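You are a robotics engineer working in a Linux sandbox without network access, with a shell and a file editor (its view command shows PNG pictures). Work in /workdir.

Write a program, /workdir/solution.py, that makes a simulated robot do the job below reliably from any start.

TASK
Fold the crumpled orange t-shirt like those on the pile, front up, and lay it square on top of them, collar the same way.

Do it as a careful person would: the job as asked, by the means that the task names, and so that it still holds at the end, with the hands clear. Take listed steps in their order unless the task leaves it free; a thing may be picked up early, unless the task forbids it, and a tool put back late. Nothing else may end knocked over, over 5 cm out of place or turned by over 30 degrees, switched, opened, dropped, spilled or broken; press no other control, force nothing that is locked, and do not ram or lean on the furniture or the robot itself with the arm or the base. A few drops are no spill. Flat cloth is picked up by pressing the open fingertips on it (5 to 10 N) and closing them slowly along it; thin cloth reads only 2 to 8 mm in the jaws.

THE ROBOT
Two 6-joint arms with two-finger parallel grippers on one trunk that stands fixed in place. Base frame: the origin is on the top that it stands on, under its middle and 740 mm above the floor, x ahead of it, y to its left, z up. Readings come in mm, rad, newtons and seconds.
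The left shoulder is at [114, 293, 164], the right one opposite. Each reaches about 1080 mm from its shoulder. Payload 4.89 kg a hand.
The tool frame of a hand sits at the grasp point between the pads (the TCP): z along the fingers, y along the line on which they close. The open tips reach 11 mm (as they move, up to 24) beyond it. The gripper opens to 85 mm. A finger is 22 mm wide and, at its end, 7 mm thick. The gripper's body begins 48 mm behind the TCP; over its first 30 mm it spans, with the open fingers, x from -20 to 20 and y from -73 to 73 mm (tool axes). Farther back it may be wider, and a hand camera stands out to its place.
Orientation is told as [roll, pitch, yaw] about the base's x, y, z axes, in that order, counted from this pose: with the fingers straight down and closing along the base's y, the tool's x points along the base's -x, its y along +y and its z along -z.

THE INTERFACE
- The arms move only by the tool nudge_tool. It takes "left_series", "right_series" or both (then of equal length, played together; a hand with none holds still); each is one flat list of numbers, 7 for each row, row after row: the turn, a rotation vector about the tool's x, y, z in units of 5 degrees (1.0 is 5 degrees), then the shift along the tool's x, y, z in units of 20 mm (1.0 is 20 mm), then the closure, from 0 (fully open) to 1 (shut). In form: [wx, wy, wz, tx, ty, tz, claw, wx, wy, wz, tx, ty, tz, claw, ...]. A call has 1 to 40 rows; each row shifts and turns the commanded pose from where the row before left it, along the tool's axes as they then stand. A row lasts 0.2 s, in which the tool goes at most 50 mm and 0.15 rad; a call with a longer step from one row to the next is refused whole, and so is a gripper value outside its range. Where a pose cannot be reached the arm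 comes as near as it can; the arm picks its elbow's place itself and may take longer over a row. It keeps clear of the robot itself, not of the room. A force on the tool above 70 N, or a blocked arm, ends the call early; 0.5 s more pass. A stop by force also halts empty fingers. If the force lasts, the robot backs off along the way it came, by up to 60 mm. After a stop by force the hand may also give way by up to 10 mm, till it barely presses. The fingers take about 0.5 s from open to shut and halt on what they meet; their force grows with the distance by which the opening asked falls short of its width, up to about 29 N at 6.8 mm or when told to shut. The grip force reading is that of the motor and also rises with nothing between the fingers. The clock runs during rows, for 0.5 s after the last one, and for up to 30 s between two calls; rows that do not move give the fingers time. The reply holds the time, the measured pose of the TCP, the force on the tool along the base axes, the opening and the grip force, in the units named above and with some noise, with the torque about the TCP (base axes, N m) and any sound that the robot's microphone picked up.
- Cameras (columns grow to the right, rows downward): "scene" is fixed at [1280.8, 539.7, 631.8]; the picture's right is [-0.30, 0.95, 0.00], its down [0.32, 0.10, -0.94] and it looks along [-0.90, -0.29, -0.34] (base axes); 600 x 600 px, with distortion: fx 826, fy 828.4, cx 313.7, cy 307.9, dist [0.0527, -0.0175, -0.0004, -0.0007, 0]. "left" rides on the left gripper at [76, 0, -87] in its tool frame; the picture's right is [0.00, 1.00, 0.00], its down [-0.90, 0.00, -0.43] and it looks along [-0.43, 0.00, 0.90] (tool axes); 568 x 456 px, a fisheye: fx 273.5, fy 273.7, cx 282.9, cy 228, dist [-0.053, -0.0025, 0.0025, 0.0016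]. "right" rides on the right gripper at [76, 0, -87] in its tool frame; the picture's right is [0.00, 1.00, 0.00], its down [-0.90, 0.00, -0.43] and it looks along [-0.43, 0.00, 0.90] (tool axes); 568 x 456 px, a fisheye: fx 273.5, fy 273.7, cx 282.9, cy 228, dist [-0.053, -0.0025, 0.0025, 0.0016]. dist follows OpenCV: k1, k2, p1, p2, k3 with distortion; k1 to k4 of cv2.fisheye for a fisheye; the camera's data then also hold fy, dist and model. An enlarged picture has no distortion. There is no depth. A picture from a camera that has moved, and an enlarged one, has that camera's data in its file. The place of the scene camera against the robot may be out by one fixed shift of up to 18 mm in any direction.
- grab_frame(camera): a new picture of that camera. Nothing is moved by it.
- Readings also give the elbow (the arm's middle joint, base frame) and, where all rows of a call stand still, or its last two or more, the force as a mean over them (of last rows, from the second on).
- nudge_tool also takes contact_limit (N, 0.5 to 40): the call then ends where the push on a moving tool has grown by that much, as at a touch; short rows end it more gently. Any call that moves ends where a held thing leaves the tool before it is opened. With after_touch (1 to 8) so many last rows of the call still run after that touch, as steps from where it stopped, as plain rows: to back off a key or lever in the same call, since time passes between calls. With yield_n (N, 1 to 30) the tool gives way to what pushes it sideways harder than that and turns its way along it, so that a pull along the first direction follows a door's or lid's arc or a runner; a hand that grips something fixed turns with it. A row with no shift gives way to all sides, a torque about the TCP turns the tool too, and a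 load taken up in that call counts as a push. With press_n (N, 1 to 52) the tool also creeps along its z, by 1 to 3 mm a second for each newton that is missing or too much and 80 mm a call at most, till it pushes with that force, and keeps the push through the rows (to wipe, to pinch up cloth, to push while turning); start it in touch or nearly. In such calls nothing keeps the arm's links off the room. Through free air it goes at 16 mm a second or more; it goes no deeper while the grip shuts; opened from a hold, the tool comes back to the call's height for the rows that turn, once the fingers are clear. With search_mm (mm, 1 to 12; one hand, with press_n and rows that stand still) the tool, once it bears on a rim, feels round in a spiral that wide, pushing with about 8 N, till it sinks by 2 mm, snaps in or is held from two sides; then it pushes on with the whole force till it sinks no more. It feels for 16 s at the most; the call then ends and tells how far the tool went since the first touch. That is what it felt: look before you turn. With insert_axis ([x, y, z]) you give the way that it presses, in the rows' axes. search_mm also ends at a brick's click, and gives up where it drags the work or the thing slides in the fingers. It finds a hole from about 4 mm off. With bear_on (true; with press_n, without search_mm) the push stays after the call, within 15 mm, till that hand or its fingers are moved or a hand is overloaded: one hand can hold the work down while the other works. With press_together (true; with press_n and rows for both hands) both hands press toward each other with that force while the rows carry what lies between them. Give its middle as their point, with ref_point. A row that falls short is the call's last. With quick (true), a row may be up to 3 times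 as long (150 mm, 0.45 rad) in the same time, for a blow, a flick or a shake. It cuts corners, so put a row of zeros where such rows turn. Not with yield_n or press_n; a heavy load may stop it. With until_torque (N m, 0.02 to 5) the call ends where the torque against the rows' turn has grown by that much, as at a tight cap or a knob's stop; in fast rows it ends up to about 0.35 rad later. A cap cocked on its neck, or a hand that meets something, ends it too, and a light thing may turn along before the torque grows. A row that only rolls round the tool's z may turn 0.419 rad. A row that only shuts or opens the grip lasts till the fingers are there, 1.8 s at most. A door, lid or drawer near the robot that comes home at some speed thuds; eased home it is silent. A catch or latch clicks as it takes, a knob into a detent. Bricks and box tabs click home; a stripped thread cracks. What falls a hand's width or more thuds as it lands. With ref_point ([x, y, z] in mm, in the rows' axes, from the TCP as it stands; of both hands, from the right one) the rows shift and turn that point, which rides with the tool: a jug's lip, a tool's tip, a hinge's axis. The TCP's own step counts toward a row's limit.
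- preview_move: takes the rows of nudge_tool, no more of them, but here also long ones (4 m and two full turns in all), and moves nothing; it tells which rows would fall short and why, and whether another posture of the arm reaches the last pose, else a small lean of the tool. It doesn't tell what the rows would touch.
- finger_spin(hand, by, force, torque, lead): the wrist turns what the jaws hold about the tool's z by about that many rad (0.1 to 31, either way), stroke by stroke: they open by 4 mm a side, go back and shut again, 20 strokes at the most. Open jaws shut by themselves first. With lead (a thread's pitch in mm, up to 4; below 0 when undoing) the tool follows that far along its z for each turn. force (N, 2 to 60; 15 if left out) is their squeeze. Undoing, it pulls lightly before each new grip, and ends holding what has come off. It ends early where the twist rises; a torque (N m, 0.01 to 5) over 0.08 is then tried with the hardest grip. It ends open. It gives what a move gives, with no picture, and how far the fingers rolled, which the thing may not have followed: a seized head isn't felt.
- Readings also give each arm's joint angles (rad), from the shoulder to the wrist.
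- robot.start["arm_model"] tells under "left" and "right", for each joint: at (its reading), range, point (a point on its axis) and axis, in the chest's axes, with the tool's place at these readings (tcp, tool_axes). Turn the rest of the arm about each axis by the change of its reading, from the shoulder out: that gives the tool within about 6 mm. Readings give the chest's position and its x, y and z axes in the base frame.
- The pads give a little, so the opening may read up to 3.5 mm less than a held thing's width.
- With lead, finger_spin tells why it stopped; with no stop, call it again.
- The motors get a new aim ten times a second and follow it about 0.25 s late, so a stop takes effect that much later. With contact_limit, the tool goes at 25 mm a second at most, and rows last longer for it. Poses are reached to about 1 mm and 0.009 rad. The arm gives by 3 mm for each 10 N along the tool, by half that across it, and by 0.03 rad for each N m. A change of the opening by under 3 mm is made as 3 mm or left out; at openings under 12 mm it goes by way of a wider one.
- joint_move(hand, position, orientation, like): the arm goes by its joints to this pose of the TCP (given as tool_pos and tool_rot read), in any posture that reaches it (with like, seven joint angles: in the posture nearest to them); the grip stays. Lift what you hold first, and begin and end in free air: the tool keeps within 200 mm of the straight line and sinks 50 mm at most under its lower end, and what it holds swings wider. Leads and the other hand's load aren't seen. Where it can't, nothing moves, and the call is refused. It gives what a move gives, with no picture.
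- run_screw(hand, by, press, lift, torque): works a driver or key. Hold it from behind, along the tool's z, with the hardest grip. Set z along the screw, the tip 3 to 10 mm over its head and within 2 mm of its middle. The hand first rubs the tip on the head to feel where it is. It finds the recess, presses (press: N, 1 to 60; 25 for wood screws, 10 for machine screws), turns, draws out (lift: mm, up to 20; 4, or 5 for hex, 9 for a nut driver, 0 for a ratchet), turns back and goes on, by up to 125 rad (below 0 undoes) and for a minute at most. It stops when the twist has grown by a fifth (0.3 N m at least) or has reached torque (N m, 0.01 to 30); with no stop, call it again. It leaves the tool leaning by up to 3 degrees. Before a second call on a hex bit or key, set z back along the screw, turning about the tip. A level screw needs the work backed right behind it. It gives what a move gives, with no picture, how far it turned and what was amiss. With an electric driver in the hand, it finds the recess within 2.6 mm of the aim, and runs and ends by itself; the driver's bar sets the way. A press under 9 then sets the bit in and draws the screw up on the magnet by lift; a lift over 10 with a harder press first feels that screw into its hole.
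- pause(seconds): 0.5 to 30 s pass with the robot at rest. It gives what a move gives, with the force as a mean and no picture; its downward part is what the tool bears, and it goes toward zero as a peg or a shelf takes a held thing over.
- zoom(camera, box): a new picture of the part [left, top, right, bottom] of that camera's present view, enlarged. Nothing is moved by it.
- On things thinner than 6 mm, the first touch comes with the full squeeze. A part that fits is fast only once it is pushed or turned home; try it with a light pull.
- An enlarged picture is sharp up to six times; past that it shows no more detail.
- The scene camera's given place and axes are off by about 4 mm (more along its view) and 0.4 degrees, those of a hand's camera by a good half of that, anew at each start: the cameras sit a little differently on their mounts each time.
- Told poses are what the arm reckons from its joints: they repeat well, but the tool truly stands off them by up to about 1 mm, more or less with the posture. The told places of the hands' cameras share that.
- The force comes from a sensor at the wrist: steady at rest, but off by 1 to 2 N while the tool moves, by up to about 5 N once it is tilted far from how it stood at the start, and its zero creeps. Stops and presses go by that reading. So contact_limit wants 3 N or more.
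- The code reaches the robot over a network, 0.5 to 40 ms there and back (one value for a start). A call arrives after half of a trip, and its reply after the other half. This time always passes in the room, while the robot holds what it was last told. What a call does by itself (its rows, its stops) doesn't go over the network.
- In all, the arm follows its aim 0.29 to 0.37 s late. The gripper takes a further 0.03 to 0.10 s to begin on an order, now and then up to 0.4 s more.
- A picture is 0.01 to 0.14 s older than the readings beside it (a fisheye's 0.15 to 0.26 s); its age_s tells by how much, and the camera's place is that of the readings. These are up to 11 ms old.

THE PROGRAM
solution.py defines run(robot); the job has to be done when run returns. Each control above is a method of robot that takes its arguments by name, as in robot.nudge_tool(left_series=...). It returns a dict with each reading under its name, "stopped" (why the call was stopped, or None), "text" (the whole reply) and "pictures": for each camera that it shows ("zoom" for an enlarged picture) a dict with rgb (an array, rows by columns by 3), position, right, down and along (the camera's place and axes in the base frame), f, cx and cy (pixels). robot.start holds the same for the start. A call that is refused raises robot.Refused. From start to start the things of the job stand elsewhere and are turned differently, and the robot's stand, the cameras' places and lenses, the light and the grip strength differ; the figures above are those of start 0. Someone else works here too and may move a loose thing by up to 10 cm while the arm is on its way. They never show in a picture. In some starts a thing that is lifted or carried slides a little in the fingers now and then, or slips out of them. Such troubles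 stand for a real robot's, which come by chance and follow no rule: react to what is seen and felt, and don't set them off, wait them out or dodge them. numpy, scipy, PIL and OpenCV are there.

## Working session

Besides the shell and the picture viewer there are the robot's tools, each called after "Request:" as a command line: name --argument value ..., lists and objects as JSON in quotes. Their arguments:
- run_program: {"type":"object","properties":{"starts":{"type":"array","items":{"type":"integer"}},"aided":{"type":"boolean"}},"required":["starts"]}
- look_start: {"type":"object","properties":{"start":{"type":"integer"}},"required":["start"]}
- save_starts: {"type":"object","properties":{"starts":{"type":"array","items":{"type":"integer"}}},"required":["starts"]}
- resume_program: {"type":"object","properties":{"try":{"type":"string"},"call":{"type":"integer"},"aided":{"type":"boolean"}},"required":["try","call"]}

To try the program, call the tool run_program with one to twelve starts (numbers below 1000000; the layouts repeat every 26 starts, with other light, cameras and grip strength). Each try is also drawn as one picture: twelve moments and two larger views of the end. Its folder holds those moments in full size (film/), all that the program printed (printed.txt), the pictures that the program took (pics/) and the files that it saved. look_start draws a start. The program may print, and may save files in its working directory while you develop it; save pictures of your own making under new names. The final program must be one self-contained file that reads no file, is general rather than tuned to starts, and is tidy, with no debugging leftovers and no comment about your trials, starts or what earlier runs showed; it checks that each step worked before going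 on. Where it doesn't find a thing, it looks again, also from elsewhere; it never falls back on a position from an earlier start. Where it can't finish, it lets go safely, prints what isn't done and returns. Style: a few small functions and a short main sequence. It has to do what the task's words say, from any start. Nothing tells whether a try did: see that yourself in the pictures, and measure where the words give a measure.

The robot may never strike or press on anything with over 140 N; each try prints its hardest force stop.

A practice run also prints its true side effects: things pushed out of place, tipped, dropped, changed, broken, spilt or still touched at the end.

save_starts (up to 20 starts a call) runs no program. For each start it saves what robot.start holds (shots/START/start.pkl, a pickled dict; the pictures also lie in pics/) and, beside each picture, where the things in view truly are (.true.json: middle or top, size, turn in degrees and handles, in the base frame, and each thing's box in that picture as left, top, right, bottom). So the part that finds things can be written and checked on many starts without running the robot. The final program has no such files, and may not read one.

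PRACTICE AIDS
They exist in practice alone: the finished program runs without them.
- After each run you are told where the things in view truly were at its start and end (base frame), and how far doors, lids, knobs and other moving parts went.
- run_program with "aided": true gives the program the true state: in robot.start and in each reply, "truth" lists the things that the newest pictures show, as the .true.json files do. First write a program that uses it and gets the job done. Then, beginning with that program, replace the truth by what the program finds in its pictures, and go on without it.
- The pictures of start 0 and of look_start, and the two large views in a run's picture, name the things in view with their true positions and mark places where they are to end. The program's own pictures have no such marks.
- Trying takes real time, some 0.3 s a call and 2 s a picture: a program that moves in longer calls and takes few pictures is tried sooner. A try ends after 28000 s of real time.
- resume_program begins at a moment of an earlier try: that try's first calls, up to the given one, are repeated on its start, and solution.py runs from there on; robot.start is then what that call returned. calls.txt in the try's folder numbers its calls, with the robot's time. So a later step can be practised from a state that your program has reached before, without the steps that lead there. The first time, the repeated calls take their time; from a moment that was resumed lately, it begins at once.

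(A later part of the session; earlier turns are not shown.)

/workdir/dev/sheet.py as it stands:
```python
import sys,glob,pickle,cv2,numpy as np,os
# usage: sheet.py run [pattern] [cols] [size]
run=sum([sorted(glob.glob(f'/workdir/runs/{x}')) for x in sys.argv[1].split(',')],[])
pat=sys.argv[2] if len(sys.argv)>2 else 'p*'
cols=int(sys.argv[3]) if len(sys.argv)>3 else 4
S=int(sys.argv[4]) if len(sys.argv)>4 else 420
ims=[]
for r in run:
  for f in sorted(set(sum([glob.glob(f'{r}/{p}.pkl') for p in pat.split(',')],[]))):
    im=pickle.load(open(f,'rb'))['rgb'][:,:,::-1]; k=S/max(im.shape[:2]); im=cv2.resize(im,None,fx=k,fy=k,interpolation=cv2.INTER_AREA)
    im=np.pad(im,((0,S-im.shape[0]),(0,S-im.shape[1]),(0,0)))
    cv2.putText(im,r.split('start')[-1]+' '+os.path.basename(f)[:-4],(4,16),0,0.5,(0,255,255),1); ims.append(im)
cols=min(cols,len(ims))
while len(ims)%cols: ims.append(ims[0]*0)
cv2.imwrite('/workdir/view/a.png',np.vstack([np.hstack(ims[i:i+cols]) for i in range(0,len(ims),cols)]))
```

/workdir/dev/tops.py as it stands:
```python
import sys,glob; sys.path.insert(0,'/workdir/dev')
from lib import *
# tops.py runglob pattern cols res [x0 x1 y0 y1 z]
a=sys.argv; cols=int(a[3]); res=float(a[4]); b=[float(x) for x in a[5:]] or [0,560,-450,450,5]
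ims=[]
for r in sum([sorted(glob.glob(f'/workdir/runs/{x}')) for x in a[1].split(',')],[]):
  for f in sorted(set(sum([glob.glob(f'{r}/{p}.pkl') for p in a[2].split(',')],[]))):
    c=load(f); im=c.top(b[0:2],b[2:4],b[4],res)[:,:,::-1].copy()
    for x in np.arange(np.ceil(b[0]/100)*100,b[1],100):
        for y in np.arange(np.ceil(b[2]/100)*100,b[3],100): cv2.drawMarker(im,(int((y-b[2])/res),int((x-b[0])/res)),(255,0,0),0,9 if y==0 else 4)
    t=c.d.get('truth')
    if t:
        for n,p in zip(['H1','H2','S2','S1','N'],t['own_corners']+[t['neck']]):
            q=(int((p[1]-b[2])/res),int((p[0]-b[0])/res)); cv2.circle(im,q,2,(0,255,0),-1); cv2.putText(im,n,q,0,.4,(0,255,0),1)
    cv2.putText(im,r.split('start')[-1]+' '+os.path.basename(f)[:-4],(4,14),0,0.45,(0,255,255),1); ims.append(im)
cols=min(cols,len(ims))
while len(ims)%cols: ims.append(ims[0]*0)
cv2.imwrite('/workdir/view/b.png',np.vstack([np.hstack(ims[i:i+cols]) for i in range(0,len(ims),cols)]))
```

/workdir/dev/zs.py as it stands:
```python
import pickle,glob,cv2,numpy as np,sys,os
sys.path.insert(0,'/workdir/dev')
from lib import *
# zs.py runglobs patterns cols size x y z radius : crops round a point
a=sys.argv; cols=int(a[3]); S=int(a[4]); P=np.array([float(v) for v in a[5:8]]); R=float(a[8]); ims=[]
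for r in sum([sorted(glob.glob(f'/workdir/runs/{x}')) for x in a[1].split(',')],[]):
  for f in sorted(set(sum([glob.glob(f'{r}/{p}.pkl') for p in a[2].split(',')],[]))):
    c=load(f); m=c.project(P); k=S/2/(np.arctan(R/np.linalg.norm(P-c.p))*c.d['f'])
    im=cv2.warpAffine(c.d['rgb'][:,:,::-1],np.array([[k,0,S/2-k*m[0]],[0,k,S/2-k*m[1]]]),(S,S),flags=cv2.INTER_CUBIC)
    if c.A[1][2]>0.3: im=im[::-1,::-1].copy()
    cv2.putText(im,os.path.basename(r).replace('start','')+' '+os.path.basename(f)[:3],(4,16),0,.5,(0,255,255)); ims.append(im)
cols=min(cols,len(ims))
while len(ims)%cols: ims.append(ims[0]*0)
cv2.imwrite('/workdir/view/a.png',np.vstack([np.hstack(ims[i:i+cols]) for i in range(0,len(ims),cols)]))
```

View /workdir/view/b.png

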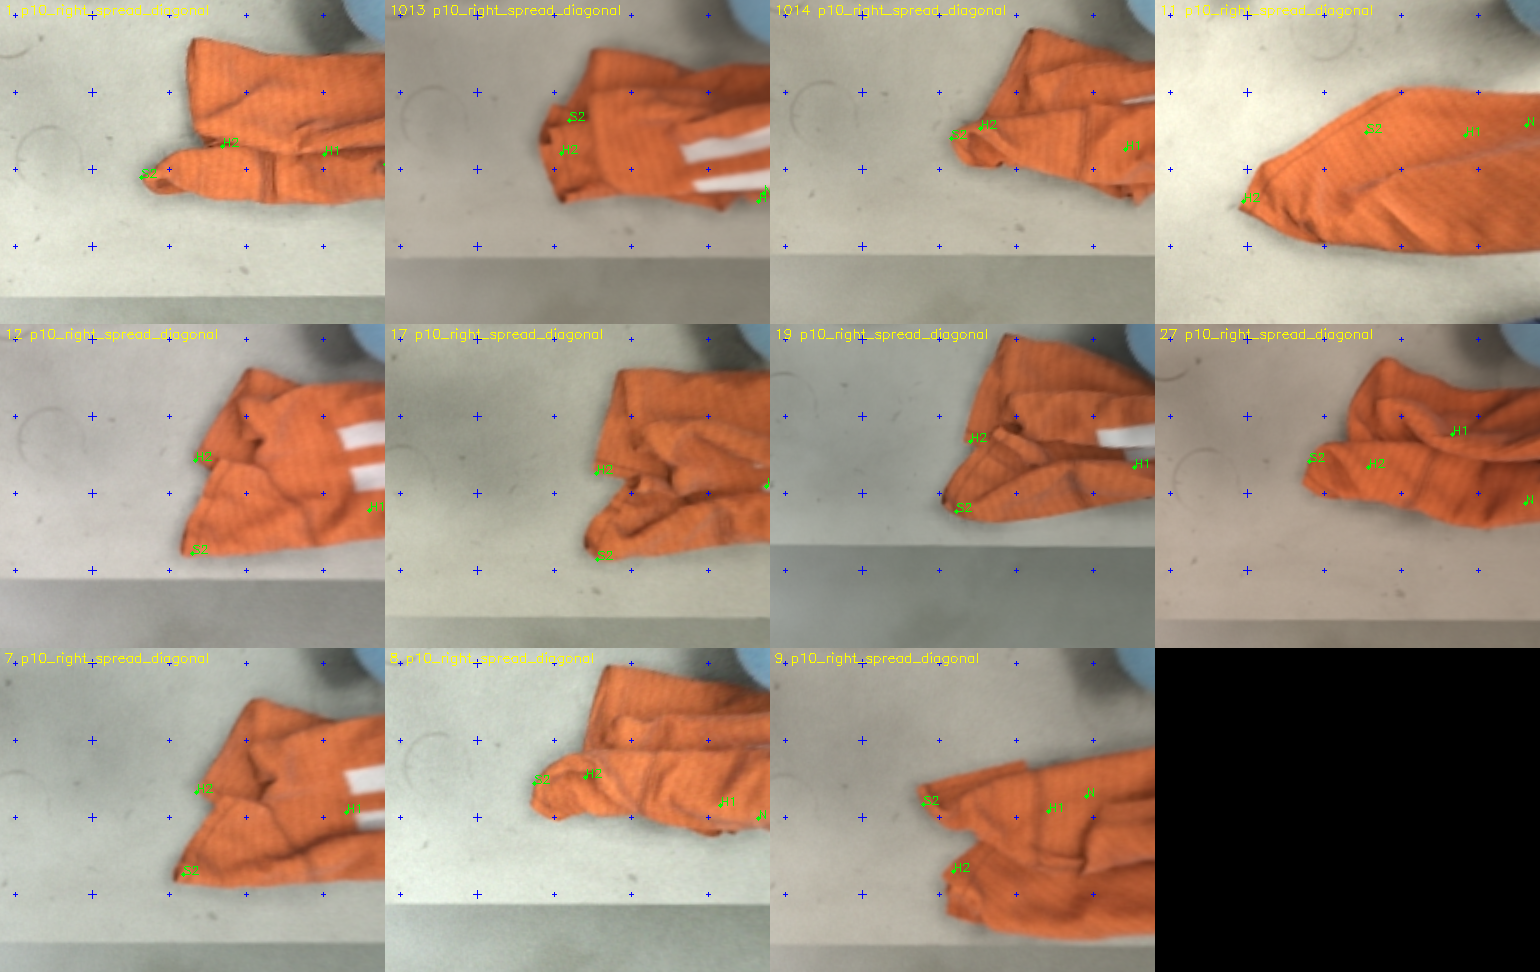

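```bash
cd /workdir && python dev/tops.py '018_start11,018_start1,018_start12,018_start8,018_start27' 'p14_left_spread*,p18_left_take*' 4 1.6 40 520 -340 260 5; python dev/sheet.py '018_start1014,018_start12,018_start11' 'p08*,p09*,p12*,p13*,p17*' 5 310
```

```text
(no output)
```

View /workdir/view/b.png

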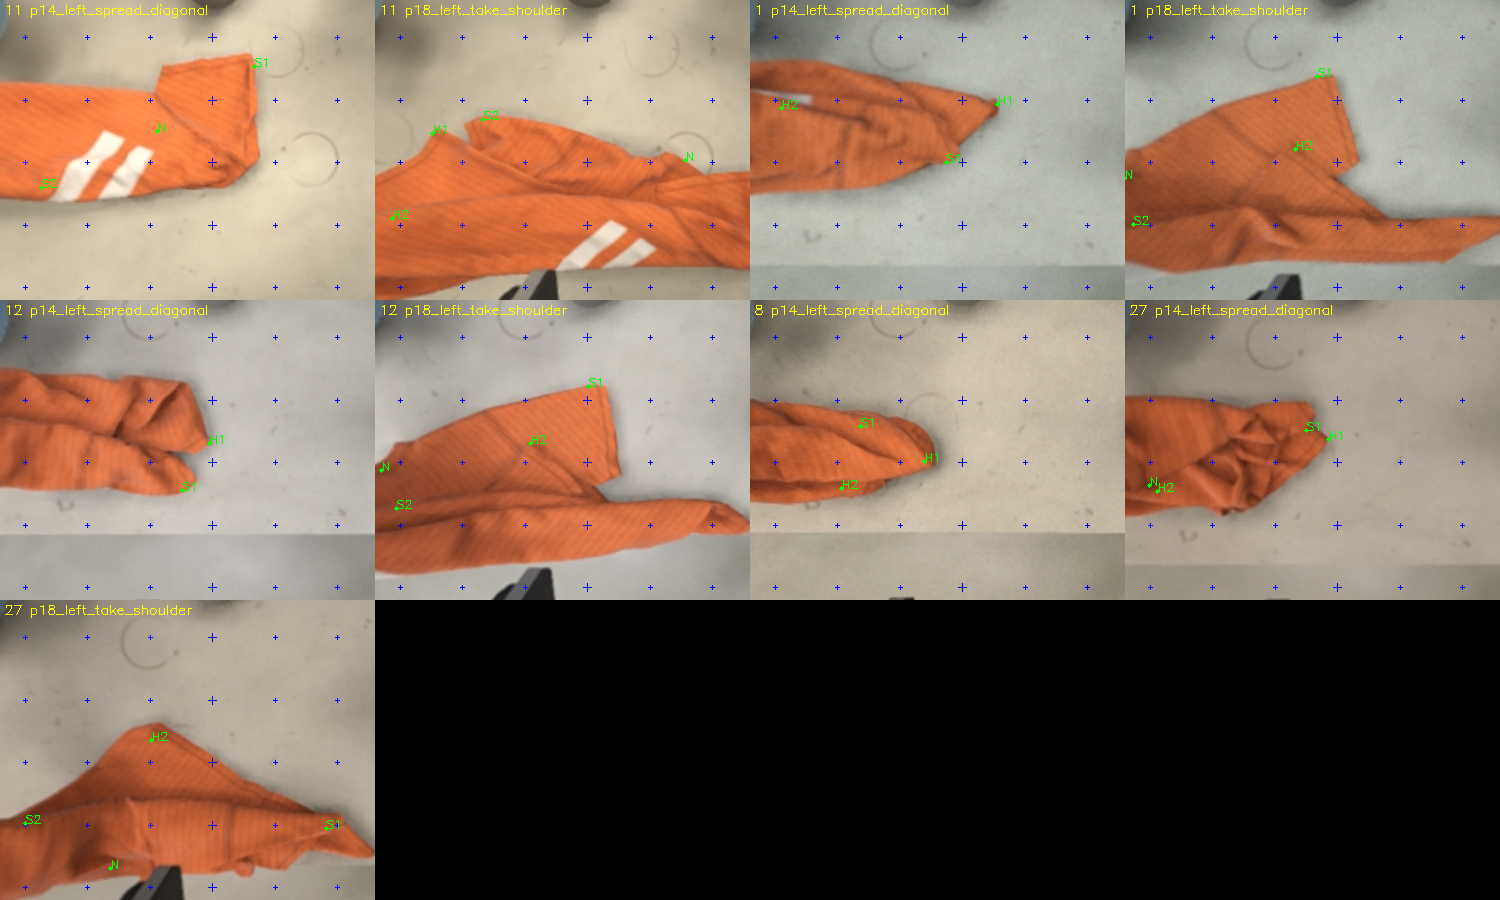

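View /workdir/view/a.png

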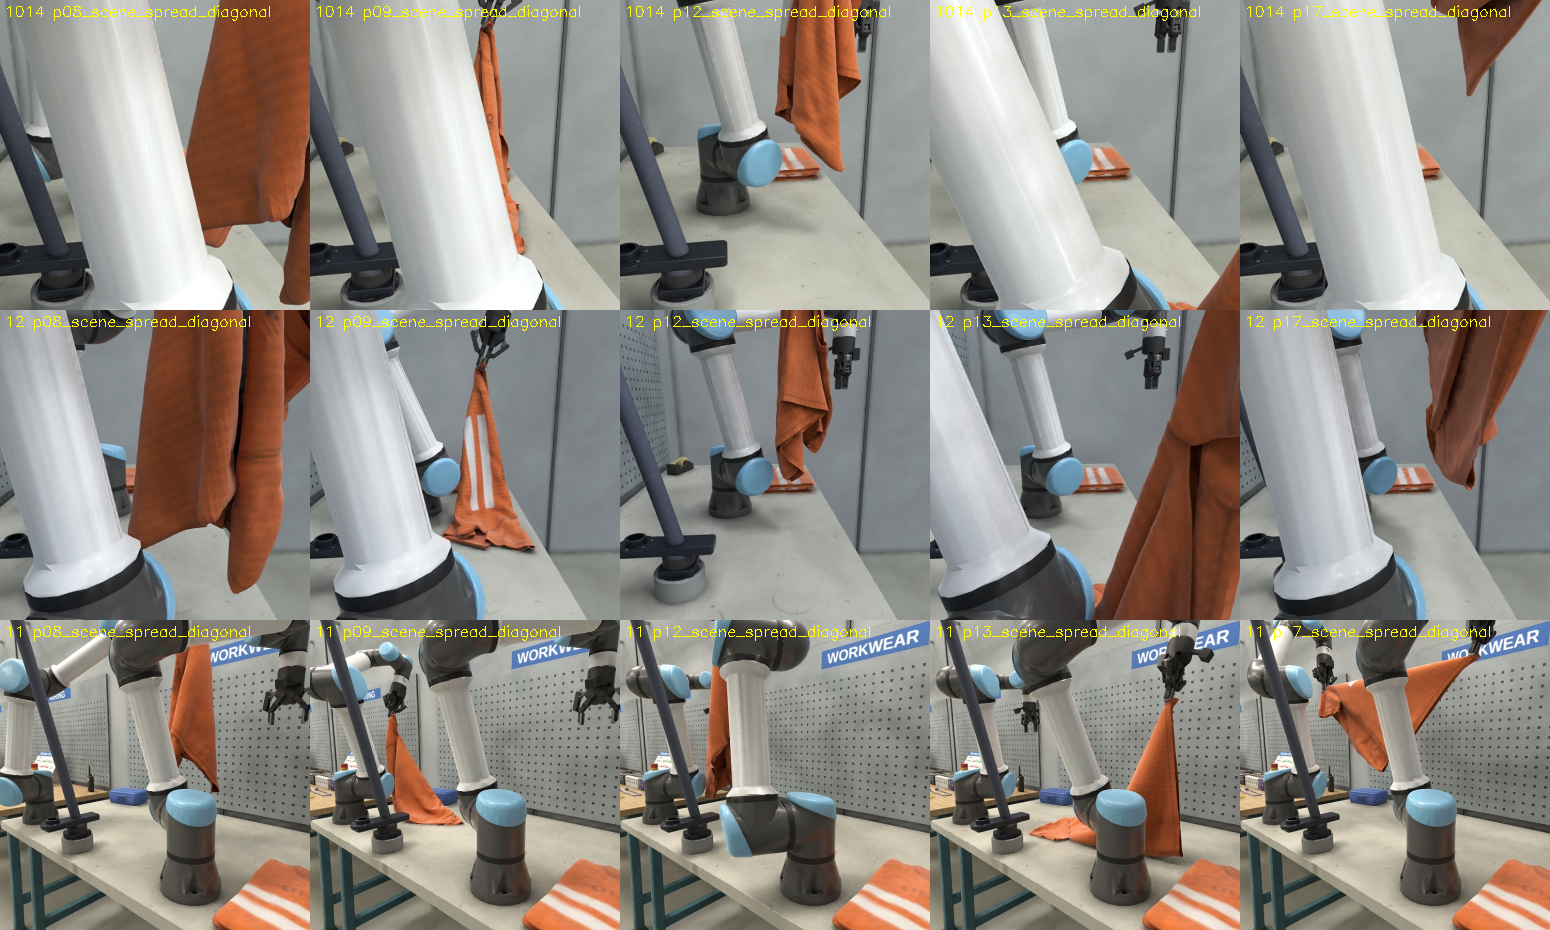

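```bash
cd /workdir && for d in runs/017_*; do echo "$d $(head -1 $d/log.txt | grep -o "'hangover': [A-Za-z]*")"; grep -E "^==|!!|stretch ->|END|fold_line|side_line|find_neck|folded_shape" $d/log.txt | sed -E 's/folded_shape -> Rectangle.*length=/[/; s/ width=//; s/(side_line|fold_line) -> .*/\1/; s/ +/ /g; s/== //' | cut -c1-60 | tr '\n' ';' | cut -c30-900; echo; done
```

```text
runs/017_start1 'hangover': True
;take_lowest_corner; stretch -> 795.8;lay_yoke;take_shoulder; find_neck -> (([260., 28.]), 160, (1.8)); stretch -> 591.7;shake_out;lay_open; !! the shirt does not lie open;END 79.6;

runs/017_start1006 'hangover': False
;take_lowest_corner; stretch -> 800.9;lay_yoke;take_shoulder; find_neck -> (([328., 42.]), 144, (1.0)); !! the shoulders do not lie open;take_lowest_corner; !! a move was stopped: stopped in row 21 (left hand): the a;END 74.0;

runs/017_start1008 'hangover': False
;take_lowest_corner; stretch -> 805.7;lay_yoke;take_shoulder; find_neck -> (([264., 20.]), 160, (1.0)); stretch -> 619.2;shake_out;lay_open; side_line; stretch -> 629.6;shake_out;lay_open; fold_line; stretch -> 638.1;fold_sides;take_cross_fold; [667.6,285.4);fold_half;stack; [353.3,283.0); [352.1,294.2); !! a fold did not come out square;END 157.8;

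runs/017_start1013 'hangover': True
;take_lowest_corner; stretch -> 755.4;lay_yoke;take_shoulder; find_neck -> (([ 456., -122.]), 176, (7.7)); !! the shoulders do not lie open;take_lowest_corner; stretch -> 821.5;lay_yoke;take_shoulder; find_neck -> (([296., 42.]), 148, (3.5)); !! the shoulders do not lie open;END 89.2;

runs/017_start11 'hangover': True
;take_lowest_corner; stretch -> 790.3;lay_yoke;take_shoulder; find_neck -> (([334., 54.]), 146, (3.2)); !! the shoulders do not lie open;take_lowest_corner;END 66.7;

runs/017_start17 'hangover': True
;take_lowest_corner; stretch -> 737.7;take_lowest_corner; stretch -> 820.9;lay_yoke;take_shoulder; find_neck -> (([308., 70.]), 148, (1.8)); stretch -> 609.5;shake_out;lay_open; side_line; stretch -> 642.1;shake_out;lay_open; !! an arm fell short;END 152.2;

runs/017_start18 'hangover': True
;take_lowest_corner; stretch -> 803.7;lay_yoke;take_shoulder; find_neck -> (([264., 22.]), 148, (5.1)); !! the shoulders do not lie open;take_lowest_corner; stretch -> 814.2;lay_yoke;take_shoulder; find_neck -> (([290., 24.]), 146, (1.6)); stretch -> 620.6;shake_out;lay_open; side_line; stretch -> 671.1;shake_out;lay_open; !! an arm has no room for a move ('left', 'foot', -10, '19/;END 120.4;

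runs/017_start26 'hangover': False
;take_lowest_corner; stretch -> 751.9;lay_yoke;take_shoulder; find_neck -> (([236., 92.]), 154, (1.0)); stretch -> 618.0;shake_out;lay_open; side_line; !! the shirt does not lie open;END 95.1;

runs/017_start27 'hangover': False
;take_lowest_corner; stretch -> 778.4;lay_yoke;take_shoulder; find_neck -> (([254., 22.]), 160, (1.2)); stretch -> 604.1;shake_out;lay_open; !! the shirt does not lie open;pick_up;take_lowest_corner; !! an arm has no room for a move ('right', 'joint', -36, '0;END 98.8;

runs/017_start7 'hangover': False
;take_lowest_corner; stretch -> 723.3;take_lowest_corner; stretch -> 840.5;lay_yoke;take_shoulder; find_neck -> (([ 472., -108.]), 172, (2.3)); !! the shoulders do not lie open;END 87.2;

runs/017_start8 'hangover': True
;take_lowest_corner; stretch -> 791.5;lay_yoke;take_shoulder; find_neck -> (([254., 6.]), 158, (1.5)); stretch -> 603.7;shake_out;lay_open; side_line; stretch -> 569.5;shake_out;lay_open; !! an arm fell short;END 98.9;

runs/017_start9 'hangover': True
;take_lowest_corner; stretch -> 805.3;lay_yoke;take_shoulder; find_neck -> (([330., 52.]), 152, (1.4)); !! the shoulders do not lie open;take_lowest_corner;END 72.2;
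```

```bash
cd /workdir && python dev/tops.py '017_*' 'p*_left_take_shoulder*' 4 2.2 0 520 -420 420 5; sed -n '/def lowest_corner/,/^def /p' old/src017/*.py; grep -n "TIP_HEIGHT\|HANG_HEIGHT" old/src017/*.py | head -3; grep -n "def ray" -A10 old/src017/*.py | tail -24
```

```text
def lowest_corner(views, holder):
    """A point just above the lowest tip of the cloth that hangs from a hand, carved out of its outlines."""
    across = np.arange(-220, 220, 4.0)
    level = np.stack(np.meshgrid(across, across), -1) + holder[:2]
    shapes = [morph(np.any(blobs(view.orange, 600)[:1] or [view.orange], 0), cv2.MORPH_CLOSE, 5) for view in views]
    shapes = [morph(shape, cv2.MORPH_DILATE, 1) for shape in shapes]

    def sections(z):
        points = lifted(level, z)
        inside = np.all([view.sample(shape, points) > 0.5 for view, shape in zip(views, shapes)], 0)
        return [points[mask] for mask in blobs(inside, 3)]

    for z in np.arange(max(holder[2] - 820, 120), holder[2] - 200, 4):
        for tip in sections(z):
            near = [point for part in sections(z + 20) for point in part[norm(part - tip.mean(0)) < 45]]
            if near:
                return np.mean(near, 0)
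    raise Setback("the hanging shirt is not in sight")


# ---------------------------------------------------------------- motion

Goal = namedtuple("Goal", "position axes opening", defaults=(None, None, None))
Leg = namedtuple("Leg", "goals step by_joints eased rows", defaults=(48, False, False, 1))


def flight(goals, step=90, eased=False):
old/src017/e_unfold.py:3:HANG_HEIGHT, TIP_HEIGHT = 1020, 300
old/src017/e_unfold.py:42:    return Goal(at(axis, TIP_HEIGHT) - 350 * direction - axes @ CAMERA_MOUNT, axes, OPEN)
old/src017/e_unfold.py:47:    point = vec(np.clip(edge - 90, 260, 300), SIDE[hand] * 120, HANG_HEIGHT)
old/src017/a_core.py:125:    def ray(angle):
old/src017/a_core.py-126-        return np.sin(angle) * out + np.cos(angle) * EZ
old/src017/a_core.py-127-
old/src017/a_core.py-128-    a = ray(q2 + q3 - q4 + np.pi / 2)
old/src017/a_core.py-129-    z = np.cos(q5) * across + np.sin(q5) * np.cross(across, a)
old/src017/a_core.py-130-    x = np.sin(q6) * np.cross(z, -a) - np.cos(q6) * a
old/src017/a_core.py-131-    links = [SHOULDER + 0 * a, 138 * across, UPPER_ARM * ray(q2), -131 * across, FOREARM * ray(q2 + q3),
old/src017/a_core.py-132-             127 * across, WRIST * a, TOOL * z]
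old/src017/a_core.py-133-    m = mirror(hand)
old/src017/a_core.py-134-    return np.cumsum(np.stack(links, 1), 1) * m, np.stack([x, np.cross(z, x), z], -1) * np.outer(m, m)
old/src017/a_core.py-135-
```

View /workdir/view/b.png

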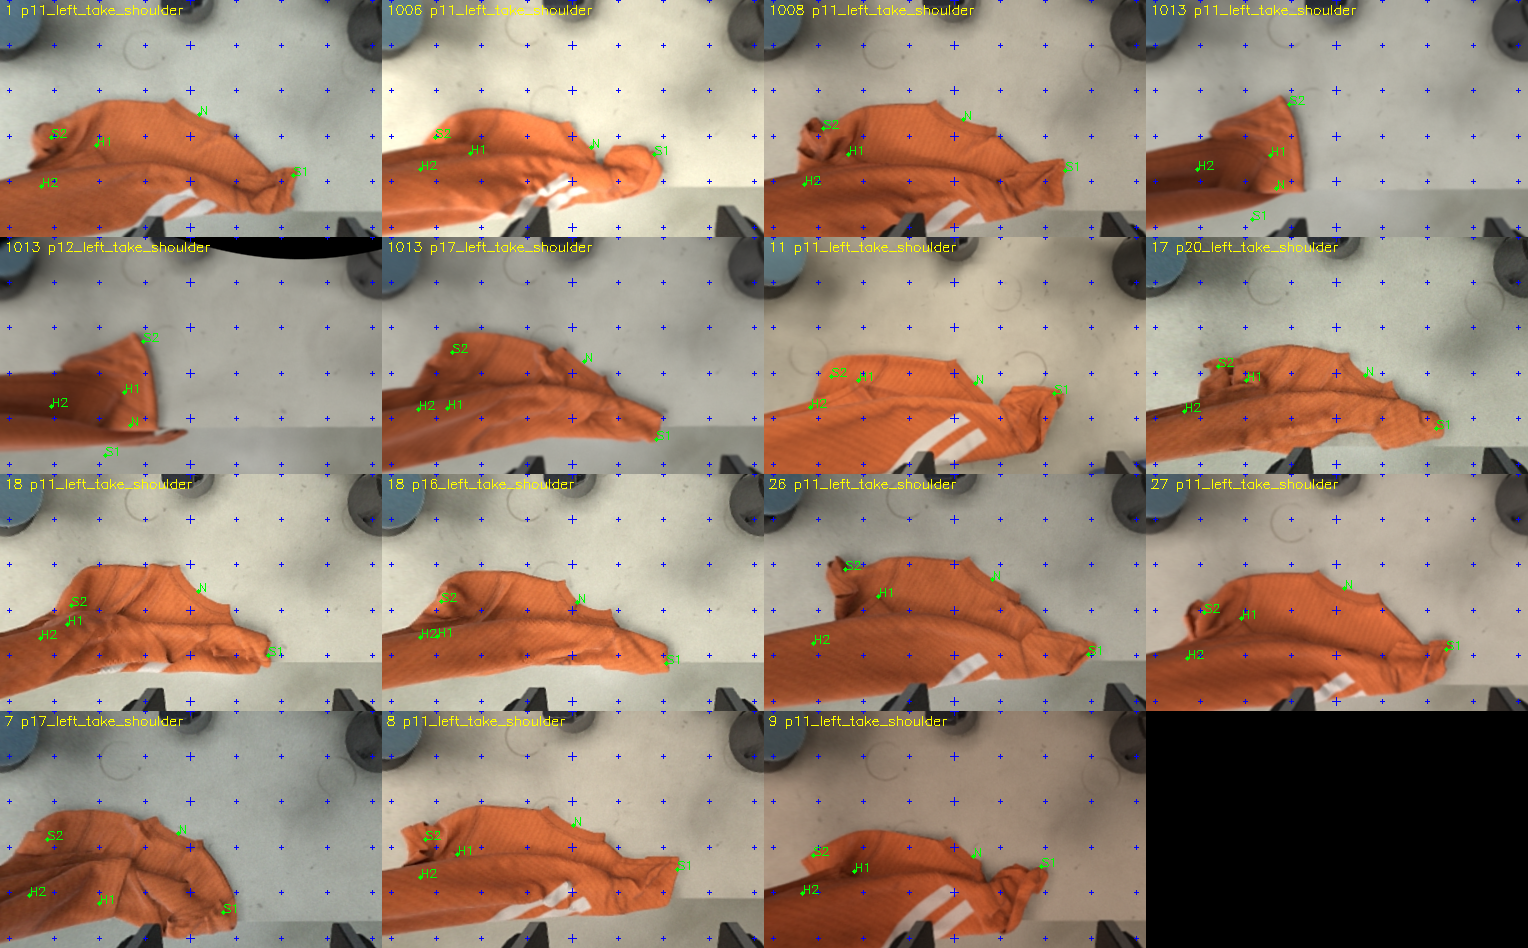

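```bash
cd /workdir && python dev/tops.py '017_*' 'p*_left_lay_open*' 4 2.2 0 520 -420 420 5
```

```text
(no output)
```

View /workdir/view/b.png

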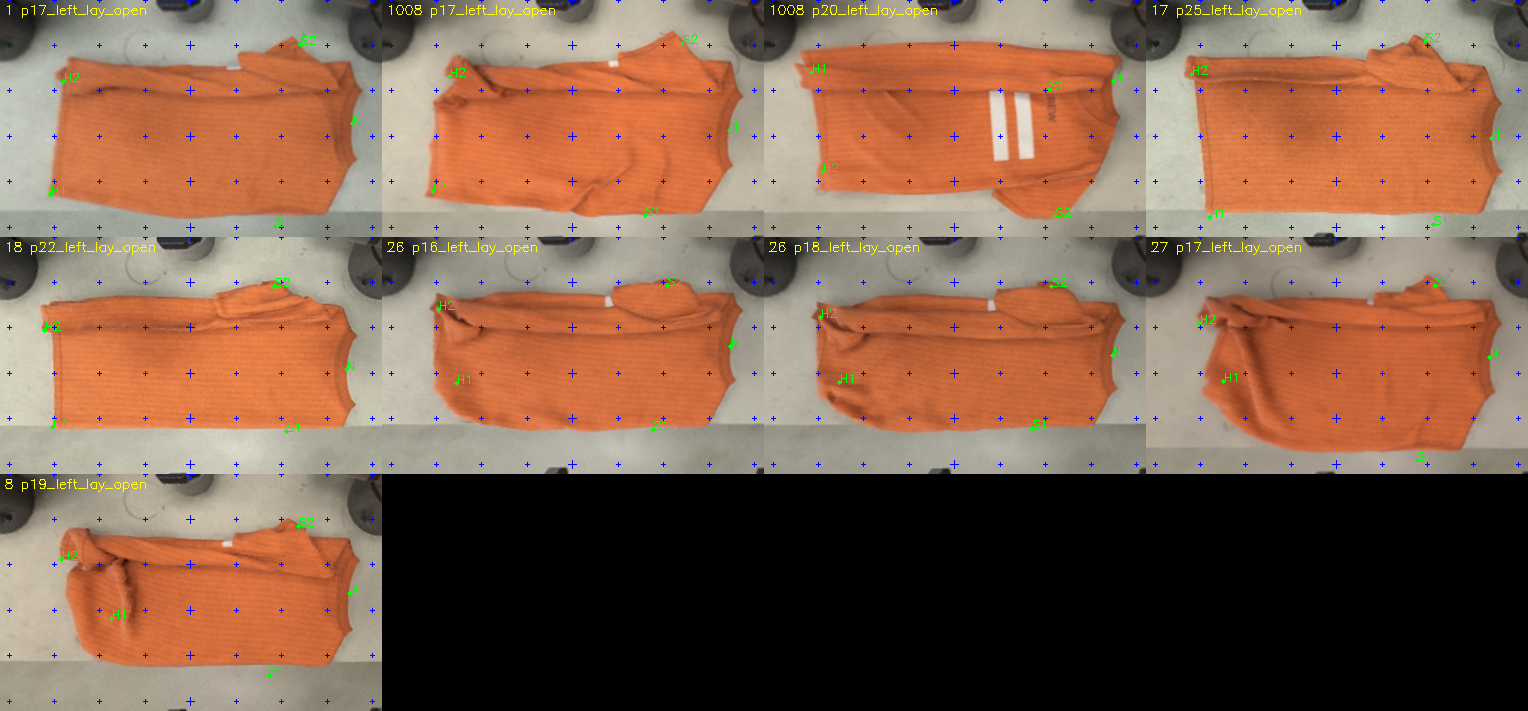

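```bash
cd /workdir && for k in 1 1008 26 27 8 17; do echo $k; sed -n '/== take_lowest/,/== lay_open/p' runs/017_start$k/log.txt | grep -E " p[0-9]+ " | tail -9 | cut -c1-150; done; python dev/zs.py '017_start26,017_start1008' 'p1[2-5]_scene*' 4 390 330 -80 350 420
```

```text
1
  #20 p08 right
  #22 p09 right
  #24 p10 right
  #32 p11 left [[321, -207, 6], [411, -328, 404], [302, -307, 1], [387, 226, 19], [252, 19, 2]] 423.0
  #34 p12 scene [[321, -207, 6], [412, -328, 404], [302, -307, 1], [387, 226, 19], [252, 19, 2]] 422.0
  #37 p13 scene [[420, -250, 54], [411, -328, 404], [218, -107, 286], [256, 43, 40], [197, -86, 223]] 429.0
  #39 p14 scene [[315, -247, 231], [341, -300, 609], [311, 203, 477], [348, 196, 49], [333, 322, 399]] 625.0
  #41 p15 scene [[307, -269, 261], [340, -318, 607], [316, 218, 481], [375, 179, 56], [331, 332, 395]] 624.0
  #42 p16 right
1008
  #20 p08 right
  #22 p09 right
  #24 p10 right
  #32 p11 left [[340, -235, 8], [405, -330, 411], [283, -290, 1], [375, 243, 9], [263, 20, 2]] 428.0
  #34 p12 scene [[340, -235, 8], [405, -330, 411], [282, -290, 1], [375, 243, 9], [262, 20, 2]] 428.0
  #37 p13 scene [[370, -197, 185], [405, -330, 411], [258, -74, 301], [266, 82, 10], [198, -49, 208]] 429.0
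  #39 p14 scene [[375, -230, 195], [337, -297, 611], [307, 198, 479], [335, 191, 21], [325, 314, 374]] 628.0
  #41 p15 scene [[363, -306, 218], [336, -331, 611], [313, 222, 486], [344, 185, 29], [332, 335, 374]] 626.0
  #42 p16 right
26
  #20 p08 right
  #22 p09 right
  #24 p10 right
  #32 p11 left [[269, -168, 6], [373, -310, 373], [210, -240, 1], [398, 294, 22], [233, 82, 2]] 393.0
  #34 p12 scene [[269, -167, 6], [373, -310, 373], [210, -240, 1], [398, 294, 22], [233, 82, 2]] 393.0
  #37 p13 scene [[392, -93, 19], [373, -310, 373], [198, 6, 295], [428, 39, -76], [208, 31, 214]] 431.0
  #40 p14 scene [[325, -268, 224], [330, -334, 597], [314, 227, 485], [363, 193, 37], [331, 340, 387]] 614.0
  #41 p15 right
27
  #32 p11 left [[317, -210, 7], [406, -328, 390], [305, -292, 4], [386, 241, 20], [252, 17, 2]] 422.0
  #34 p12 scene [[317, -210, 7], [406, -328, 390], [305, -292, 4], [386, 241, 20], [252, 17, 2]] 422.0
  #37 p13 scene [[315, -170, 169], [406, -328, 390], [225, -90, 286], [231, 65, 23], [184, -72, 223]] 426.0
  #39 p14 scene [[306, -209, 219], [334, -308, 600], [313, 189, 471], [344, 182, 36], [313, 301, 382]] 631.0
  #41 p15 scene [[286, -258, 250], [336, -334, 601], [317, 204, 481], [363, 169, 44], [330, 319, 381]] 631.0
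  #42 p16 right
  #57 p21 right
  #59 p22 right
  #61 p23 right
8
  #24 p10 right
  #32 p11 left [[316, -254, 6], [367, -335, 407], [282, -324, 1], [348, 230, 12], [252, 1, 2]] 430.0
  #34 p12 scene [[316, -254, 6], [367, -335, 407], [282, -324, 1], [348, 230, 12], [252, 1, 2]] 429.0
  #37 p13 scene [[341, -217, 194], [367, -335, 407], [201, -86, 289], [316, 77, 13], [181, -31, 225]] 433.0
  #39 p14 scene [[349, -180, 231], [325, -306, 615], [302, 205, 473], [343, 191, 40], [327, 318, 392]] 635.0
  #41 p15 scene [[294, -221, 294], [324, -333, 615], [306, 222, 481], [355, 168, 50], [342, 326, 386]] 634.0
  #42 p16 right
  #44 p17 scene [[309, -252, 243], [266, -319, 587], [244, 219, 445], [209, 170, 16], [300, 308, 355]] 606.0
  #45 p18 right
17
  #42 p16 right
  #51 p17 left [[367, -53, 563], [338, -88, 1024], [313, -98, 482], [377, -146, 238], [246, -88, 333]] 1032.0
  #53 p18 left [[359, -54, 561], [337, -88, 1025], [312, -106, 482], [383, -150, 238], [240, -105, 333]] 1031.0
  #55 p19 left [[352, -51, 562], [337, -88, 1025], [313, -107, 482], [393, -137, 239], [241, -120, 333]] 1031.0
  #63 p20 left [[316, -199, 2], [384, -336, 367], [284, -260, 1], [421, 218, 1], [305, 63, 2]] 404.0
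  #65 p21 scene [[316, -199, 2], [384, -336, 367], [284, -260, 1], [421, 218, 1], [305, 63, 2]] 404.0
  #68 p22 scene [[316, -201, 2], [385, -336, 368], [272, -27, 315], [345, 133, 1], [213, -26, 189]] 433.0
  #71 p23 scene [[341, -247, 122], [322, -327, 557], [311, 235, 501], [342, 228, 20], [355, 330, 363]] 605.0
  #72 p24 right
```

View /workdir/view/a.png

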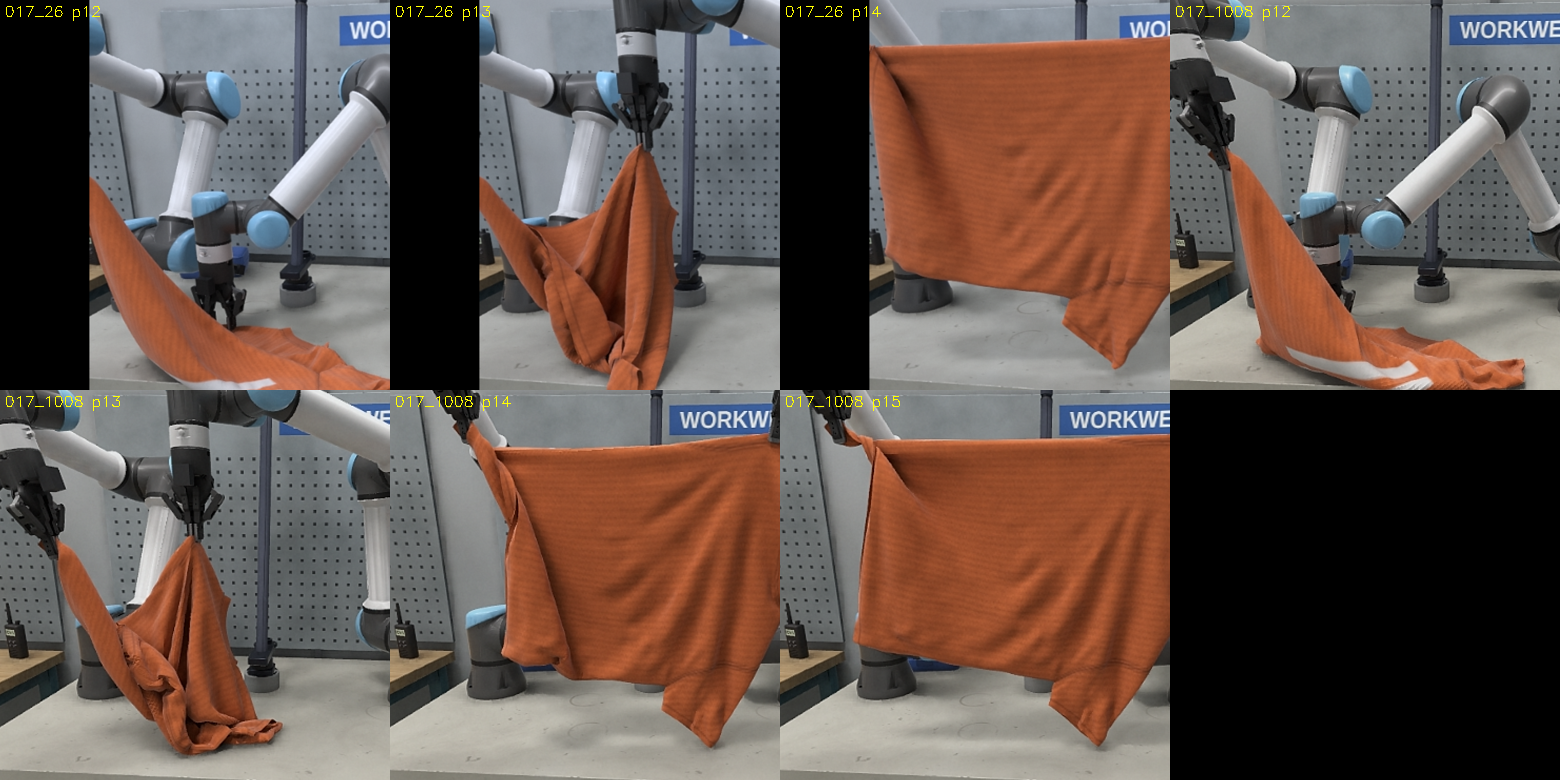

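```bash
cd /workdir && ls runs | sed 's/_start/ /' | awk '{a[$1]=a[$1]" "$2} END{for(k in a) print k, a[k]}' | sort; for d in runs/011_* ; do echo $d $(ls $d/*.pkl | xargs -n1 basename | sed 's/.pkl//' | tr '\n' ' ' | cut -c100-700); done | head -3;  for d in runs/011_*; do echo "$d"; grep -E "^==|!!|stretch ->|END|fold_line|side_line|find_neck|folded_shape" $d/log.txt | sed -E 's/folded_shape -> Rectangle.*length=/[/; s/ width=//; s/(side_line|fold_line) -> .*/\1/; s/ +/ /g; s/== //' | cut -c1-50 | tr '\n' ';' | cut -c1-600; echo; done
```

```text
003  11
005  0
006  1008
007  1008 18 26
008  10 1008 11 18 22 26
009  10 1003 1008 1010 1015 14 17 18 22 26 27 6
010  1 10 1005 1006 1008 1013 17 18 20 26 27 8
011  1 10 1006 1008 1015 11 14 17 18 26 27 8
012  1015
013  1015
014  1015
015  1015
016  1015
017  1 1006 1008 1013 11 17 18 26 27 7 8 9
018  1 1006 1013 1014 11 12 17 19 27 7 8 9
runs/011_start1 p p06_right_take_lowest_corner p07_right_take_lowest_corner p08_right_take_lowest_corner p09_scene_take_shoulder p10_left_take_shoulder p11_scene_take_shoulder p12_scene_take_shoulder p13_scene_take_shoulder p14_scene_lay_open p15_left_lay_open p16_right_lay_open p17_scene_lay_open p18_scene_lay_open p19_scene_lay_open p20_scene_lay_open p21_left_lay_open p22_right_lay_open p23_scene_lay_open p24_scene_fold_sides p25_scene_fold_sides p26_scene_fold_sides p27_left_fold_half p28_right_fold_half p29_scene_fold_half p30_scene_fold_half p31_scene_fold_half p32_left_stack p33_right_stack p34_right_st
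runs/011_start10 p p06_right_take_lowest_corner p07_right_take_lowest_corner p08_right_take_lowest_corner p09_scene_take_shoulder p10_left_take_shoulder p11_scene_take_shoulder p12_scene_take_shoulder p13_scene_take_shoulder p14_scene_lay_open p15_left_lay_open p16_right_lay_open p17_scene_lay_open p18_scene_lay_open
runs/011_start1006 p p06_right_take_lowest_corner p07_right_take_lowest_corner p08_right_take_lowest_corner p09_scene_take_shoulder p10_left_take_shoulder p11_scene_take_shoulder p12_scene_take_shoulder p13_scene_take_shoulder p14_scene_lay_open p15_left_lay_open p16_right_lay_open p17_scene_lay_open p18_scene_lay_open p19_scene_lay_open p20_scene_lay_open p21_left_lay_open p22_right_lay_open p23_scene_lay_open p24_scene_fold_sides p25_scene_fold_sides p26_scene_fold_sides p27_left_fold_half p28_right_fold_half p29_scene_fold_half p30_scene_fold_half
runs/011_start1
survey; [353.7,281.0);pick_up;take_lowest_corner; stretch -> 787.9;take_shoulder; stretch -> 632.7;lay_open; side_line; stretch -> 535.4;lay_open; side_line;fold_sides; stretch -> 672.6;fold_half; [676.0,276.0);stack; [338.8,291.9);END 177.9;

runs/011_start10
survey; [354.3,282.0);pick_up;take_lowest_corner; stretch -> 797.2;take_shoulder; stretch -> 646.0;lay_open; side_line; !! a move was stopped: stopped in row 3 (left han;END 89.6;

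runs/011_start1006
survey; [351.4,278.6);pick_up;take_lowest_corner; stretch -> 753.4;take_shoulder; stretch -> 622.9;lay_open; side_line; stretch -> 302.8;lay_open; side_line;fold_sides; stretch -> 480.0;fold_half; [591.3,278.0); !! an arm has no room for a move ('left', 'table';END 127.1;

runs/011_start1008
survey; [355.2,282.6);pick_up;take_lowest_corner; stretch -> 785.8;take_shoulder; stretch -> 636.1;lay_open; side_line; stretch -> 680.9;lay_open; side_line;fold_sides; stretch -> 442.6;fold_half; [509.4,239.1);stack; !! no stripes show on the folded shirt; shape = folded_shape(packet); File "solution.py", line 288, in folded_shape;END 153.2;

runs/011_start1015
survey; [359.9,283.9);pick_up;take_lowest_corner; stretch -> 803.4;take_shoulder; stretch -> 645.6;lay_open; side_line; stretch -> 620.3;lay_open; side_line;fold_sides; stretch -> 641.0;fold_half; [668.9,274.9);stack; [358.9,350.0); !! an arm has no room for a move ('left', 'back',;END 140.2;

runs/011_start11
survey; [368.5,282.3);pick_up; !! the shirt slipped out of the hand;END 22.2;

runs/011_start14
survey; [353.5,280.1);pick_up;take_lowest_corner; stretch -> 778.9;take_shoulder; stretch -> 622.9;lay_open; side_line; stretch -> 638.1;lay_open; side_line;fold_sides; stretch -> 637.8;fold_half; [672.0,274.0); !! an arm has no room for a move ('left', 'joint';END 133.7;

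runs/011_start17
survey; [351.9,280.4);pick_up;take_lowest_corner; stretch -> 773.3;take_shoulder; stretch -> 641.1;lay_open; side_line; stretch -> 619.5;lay_open; side_line;fold_sides; stretch -> 649.1;fold_half; [676.9,284.5);stack; [353.7,342.6); !! an arm has no room for a move ('left', 'back',;END 141.2;

runs/011_start18
survey; [355.4,280.2);pick_up;take_lowest_corner; stretch -> 778.1;take_shoulder; stretch -> 572.7;lay_open; side_line; !! an arm has no room for a move ('left', 'back',;END 69.6;

runs/011_start26
survey; [357.7,283.8);pick_up;take_lowest_corner; !! an arm has no room for a move ('right', 'foot';END 37.1;

runs/011_start27
survey; [356.0,282.0);pick_up;take_lowest_corner; stretch -> 811.7;take_shoulder; stretch -> 640.3;lay_open; side_line; !! an arm has no room for a move ('left', 'back',;END 92.5;

runs/011_start8
survey; [355.4,282.0);pick_up;take_lowest_corner; !! an arm has no room for a move ('right', 'foot';END 31.0;
```

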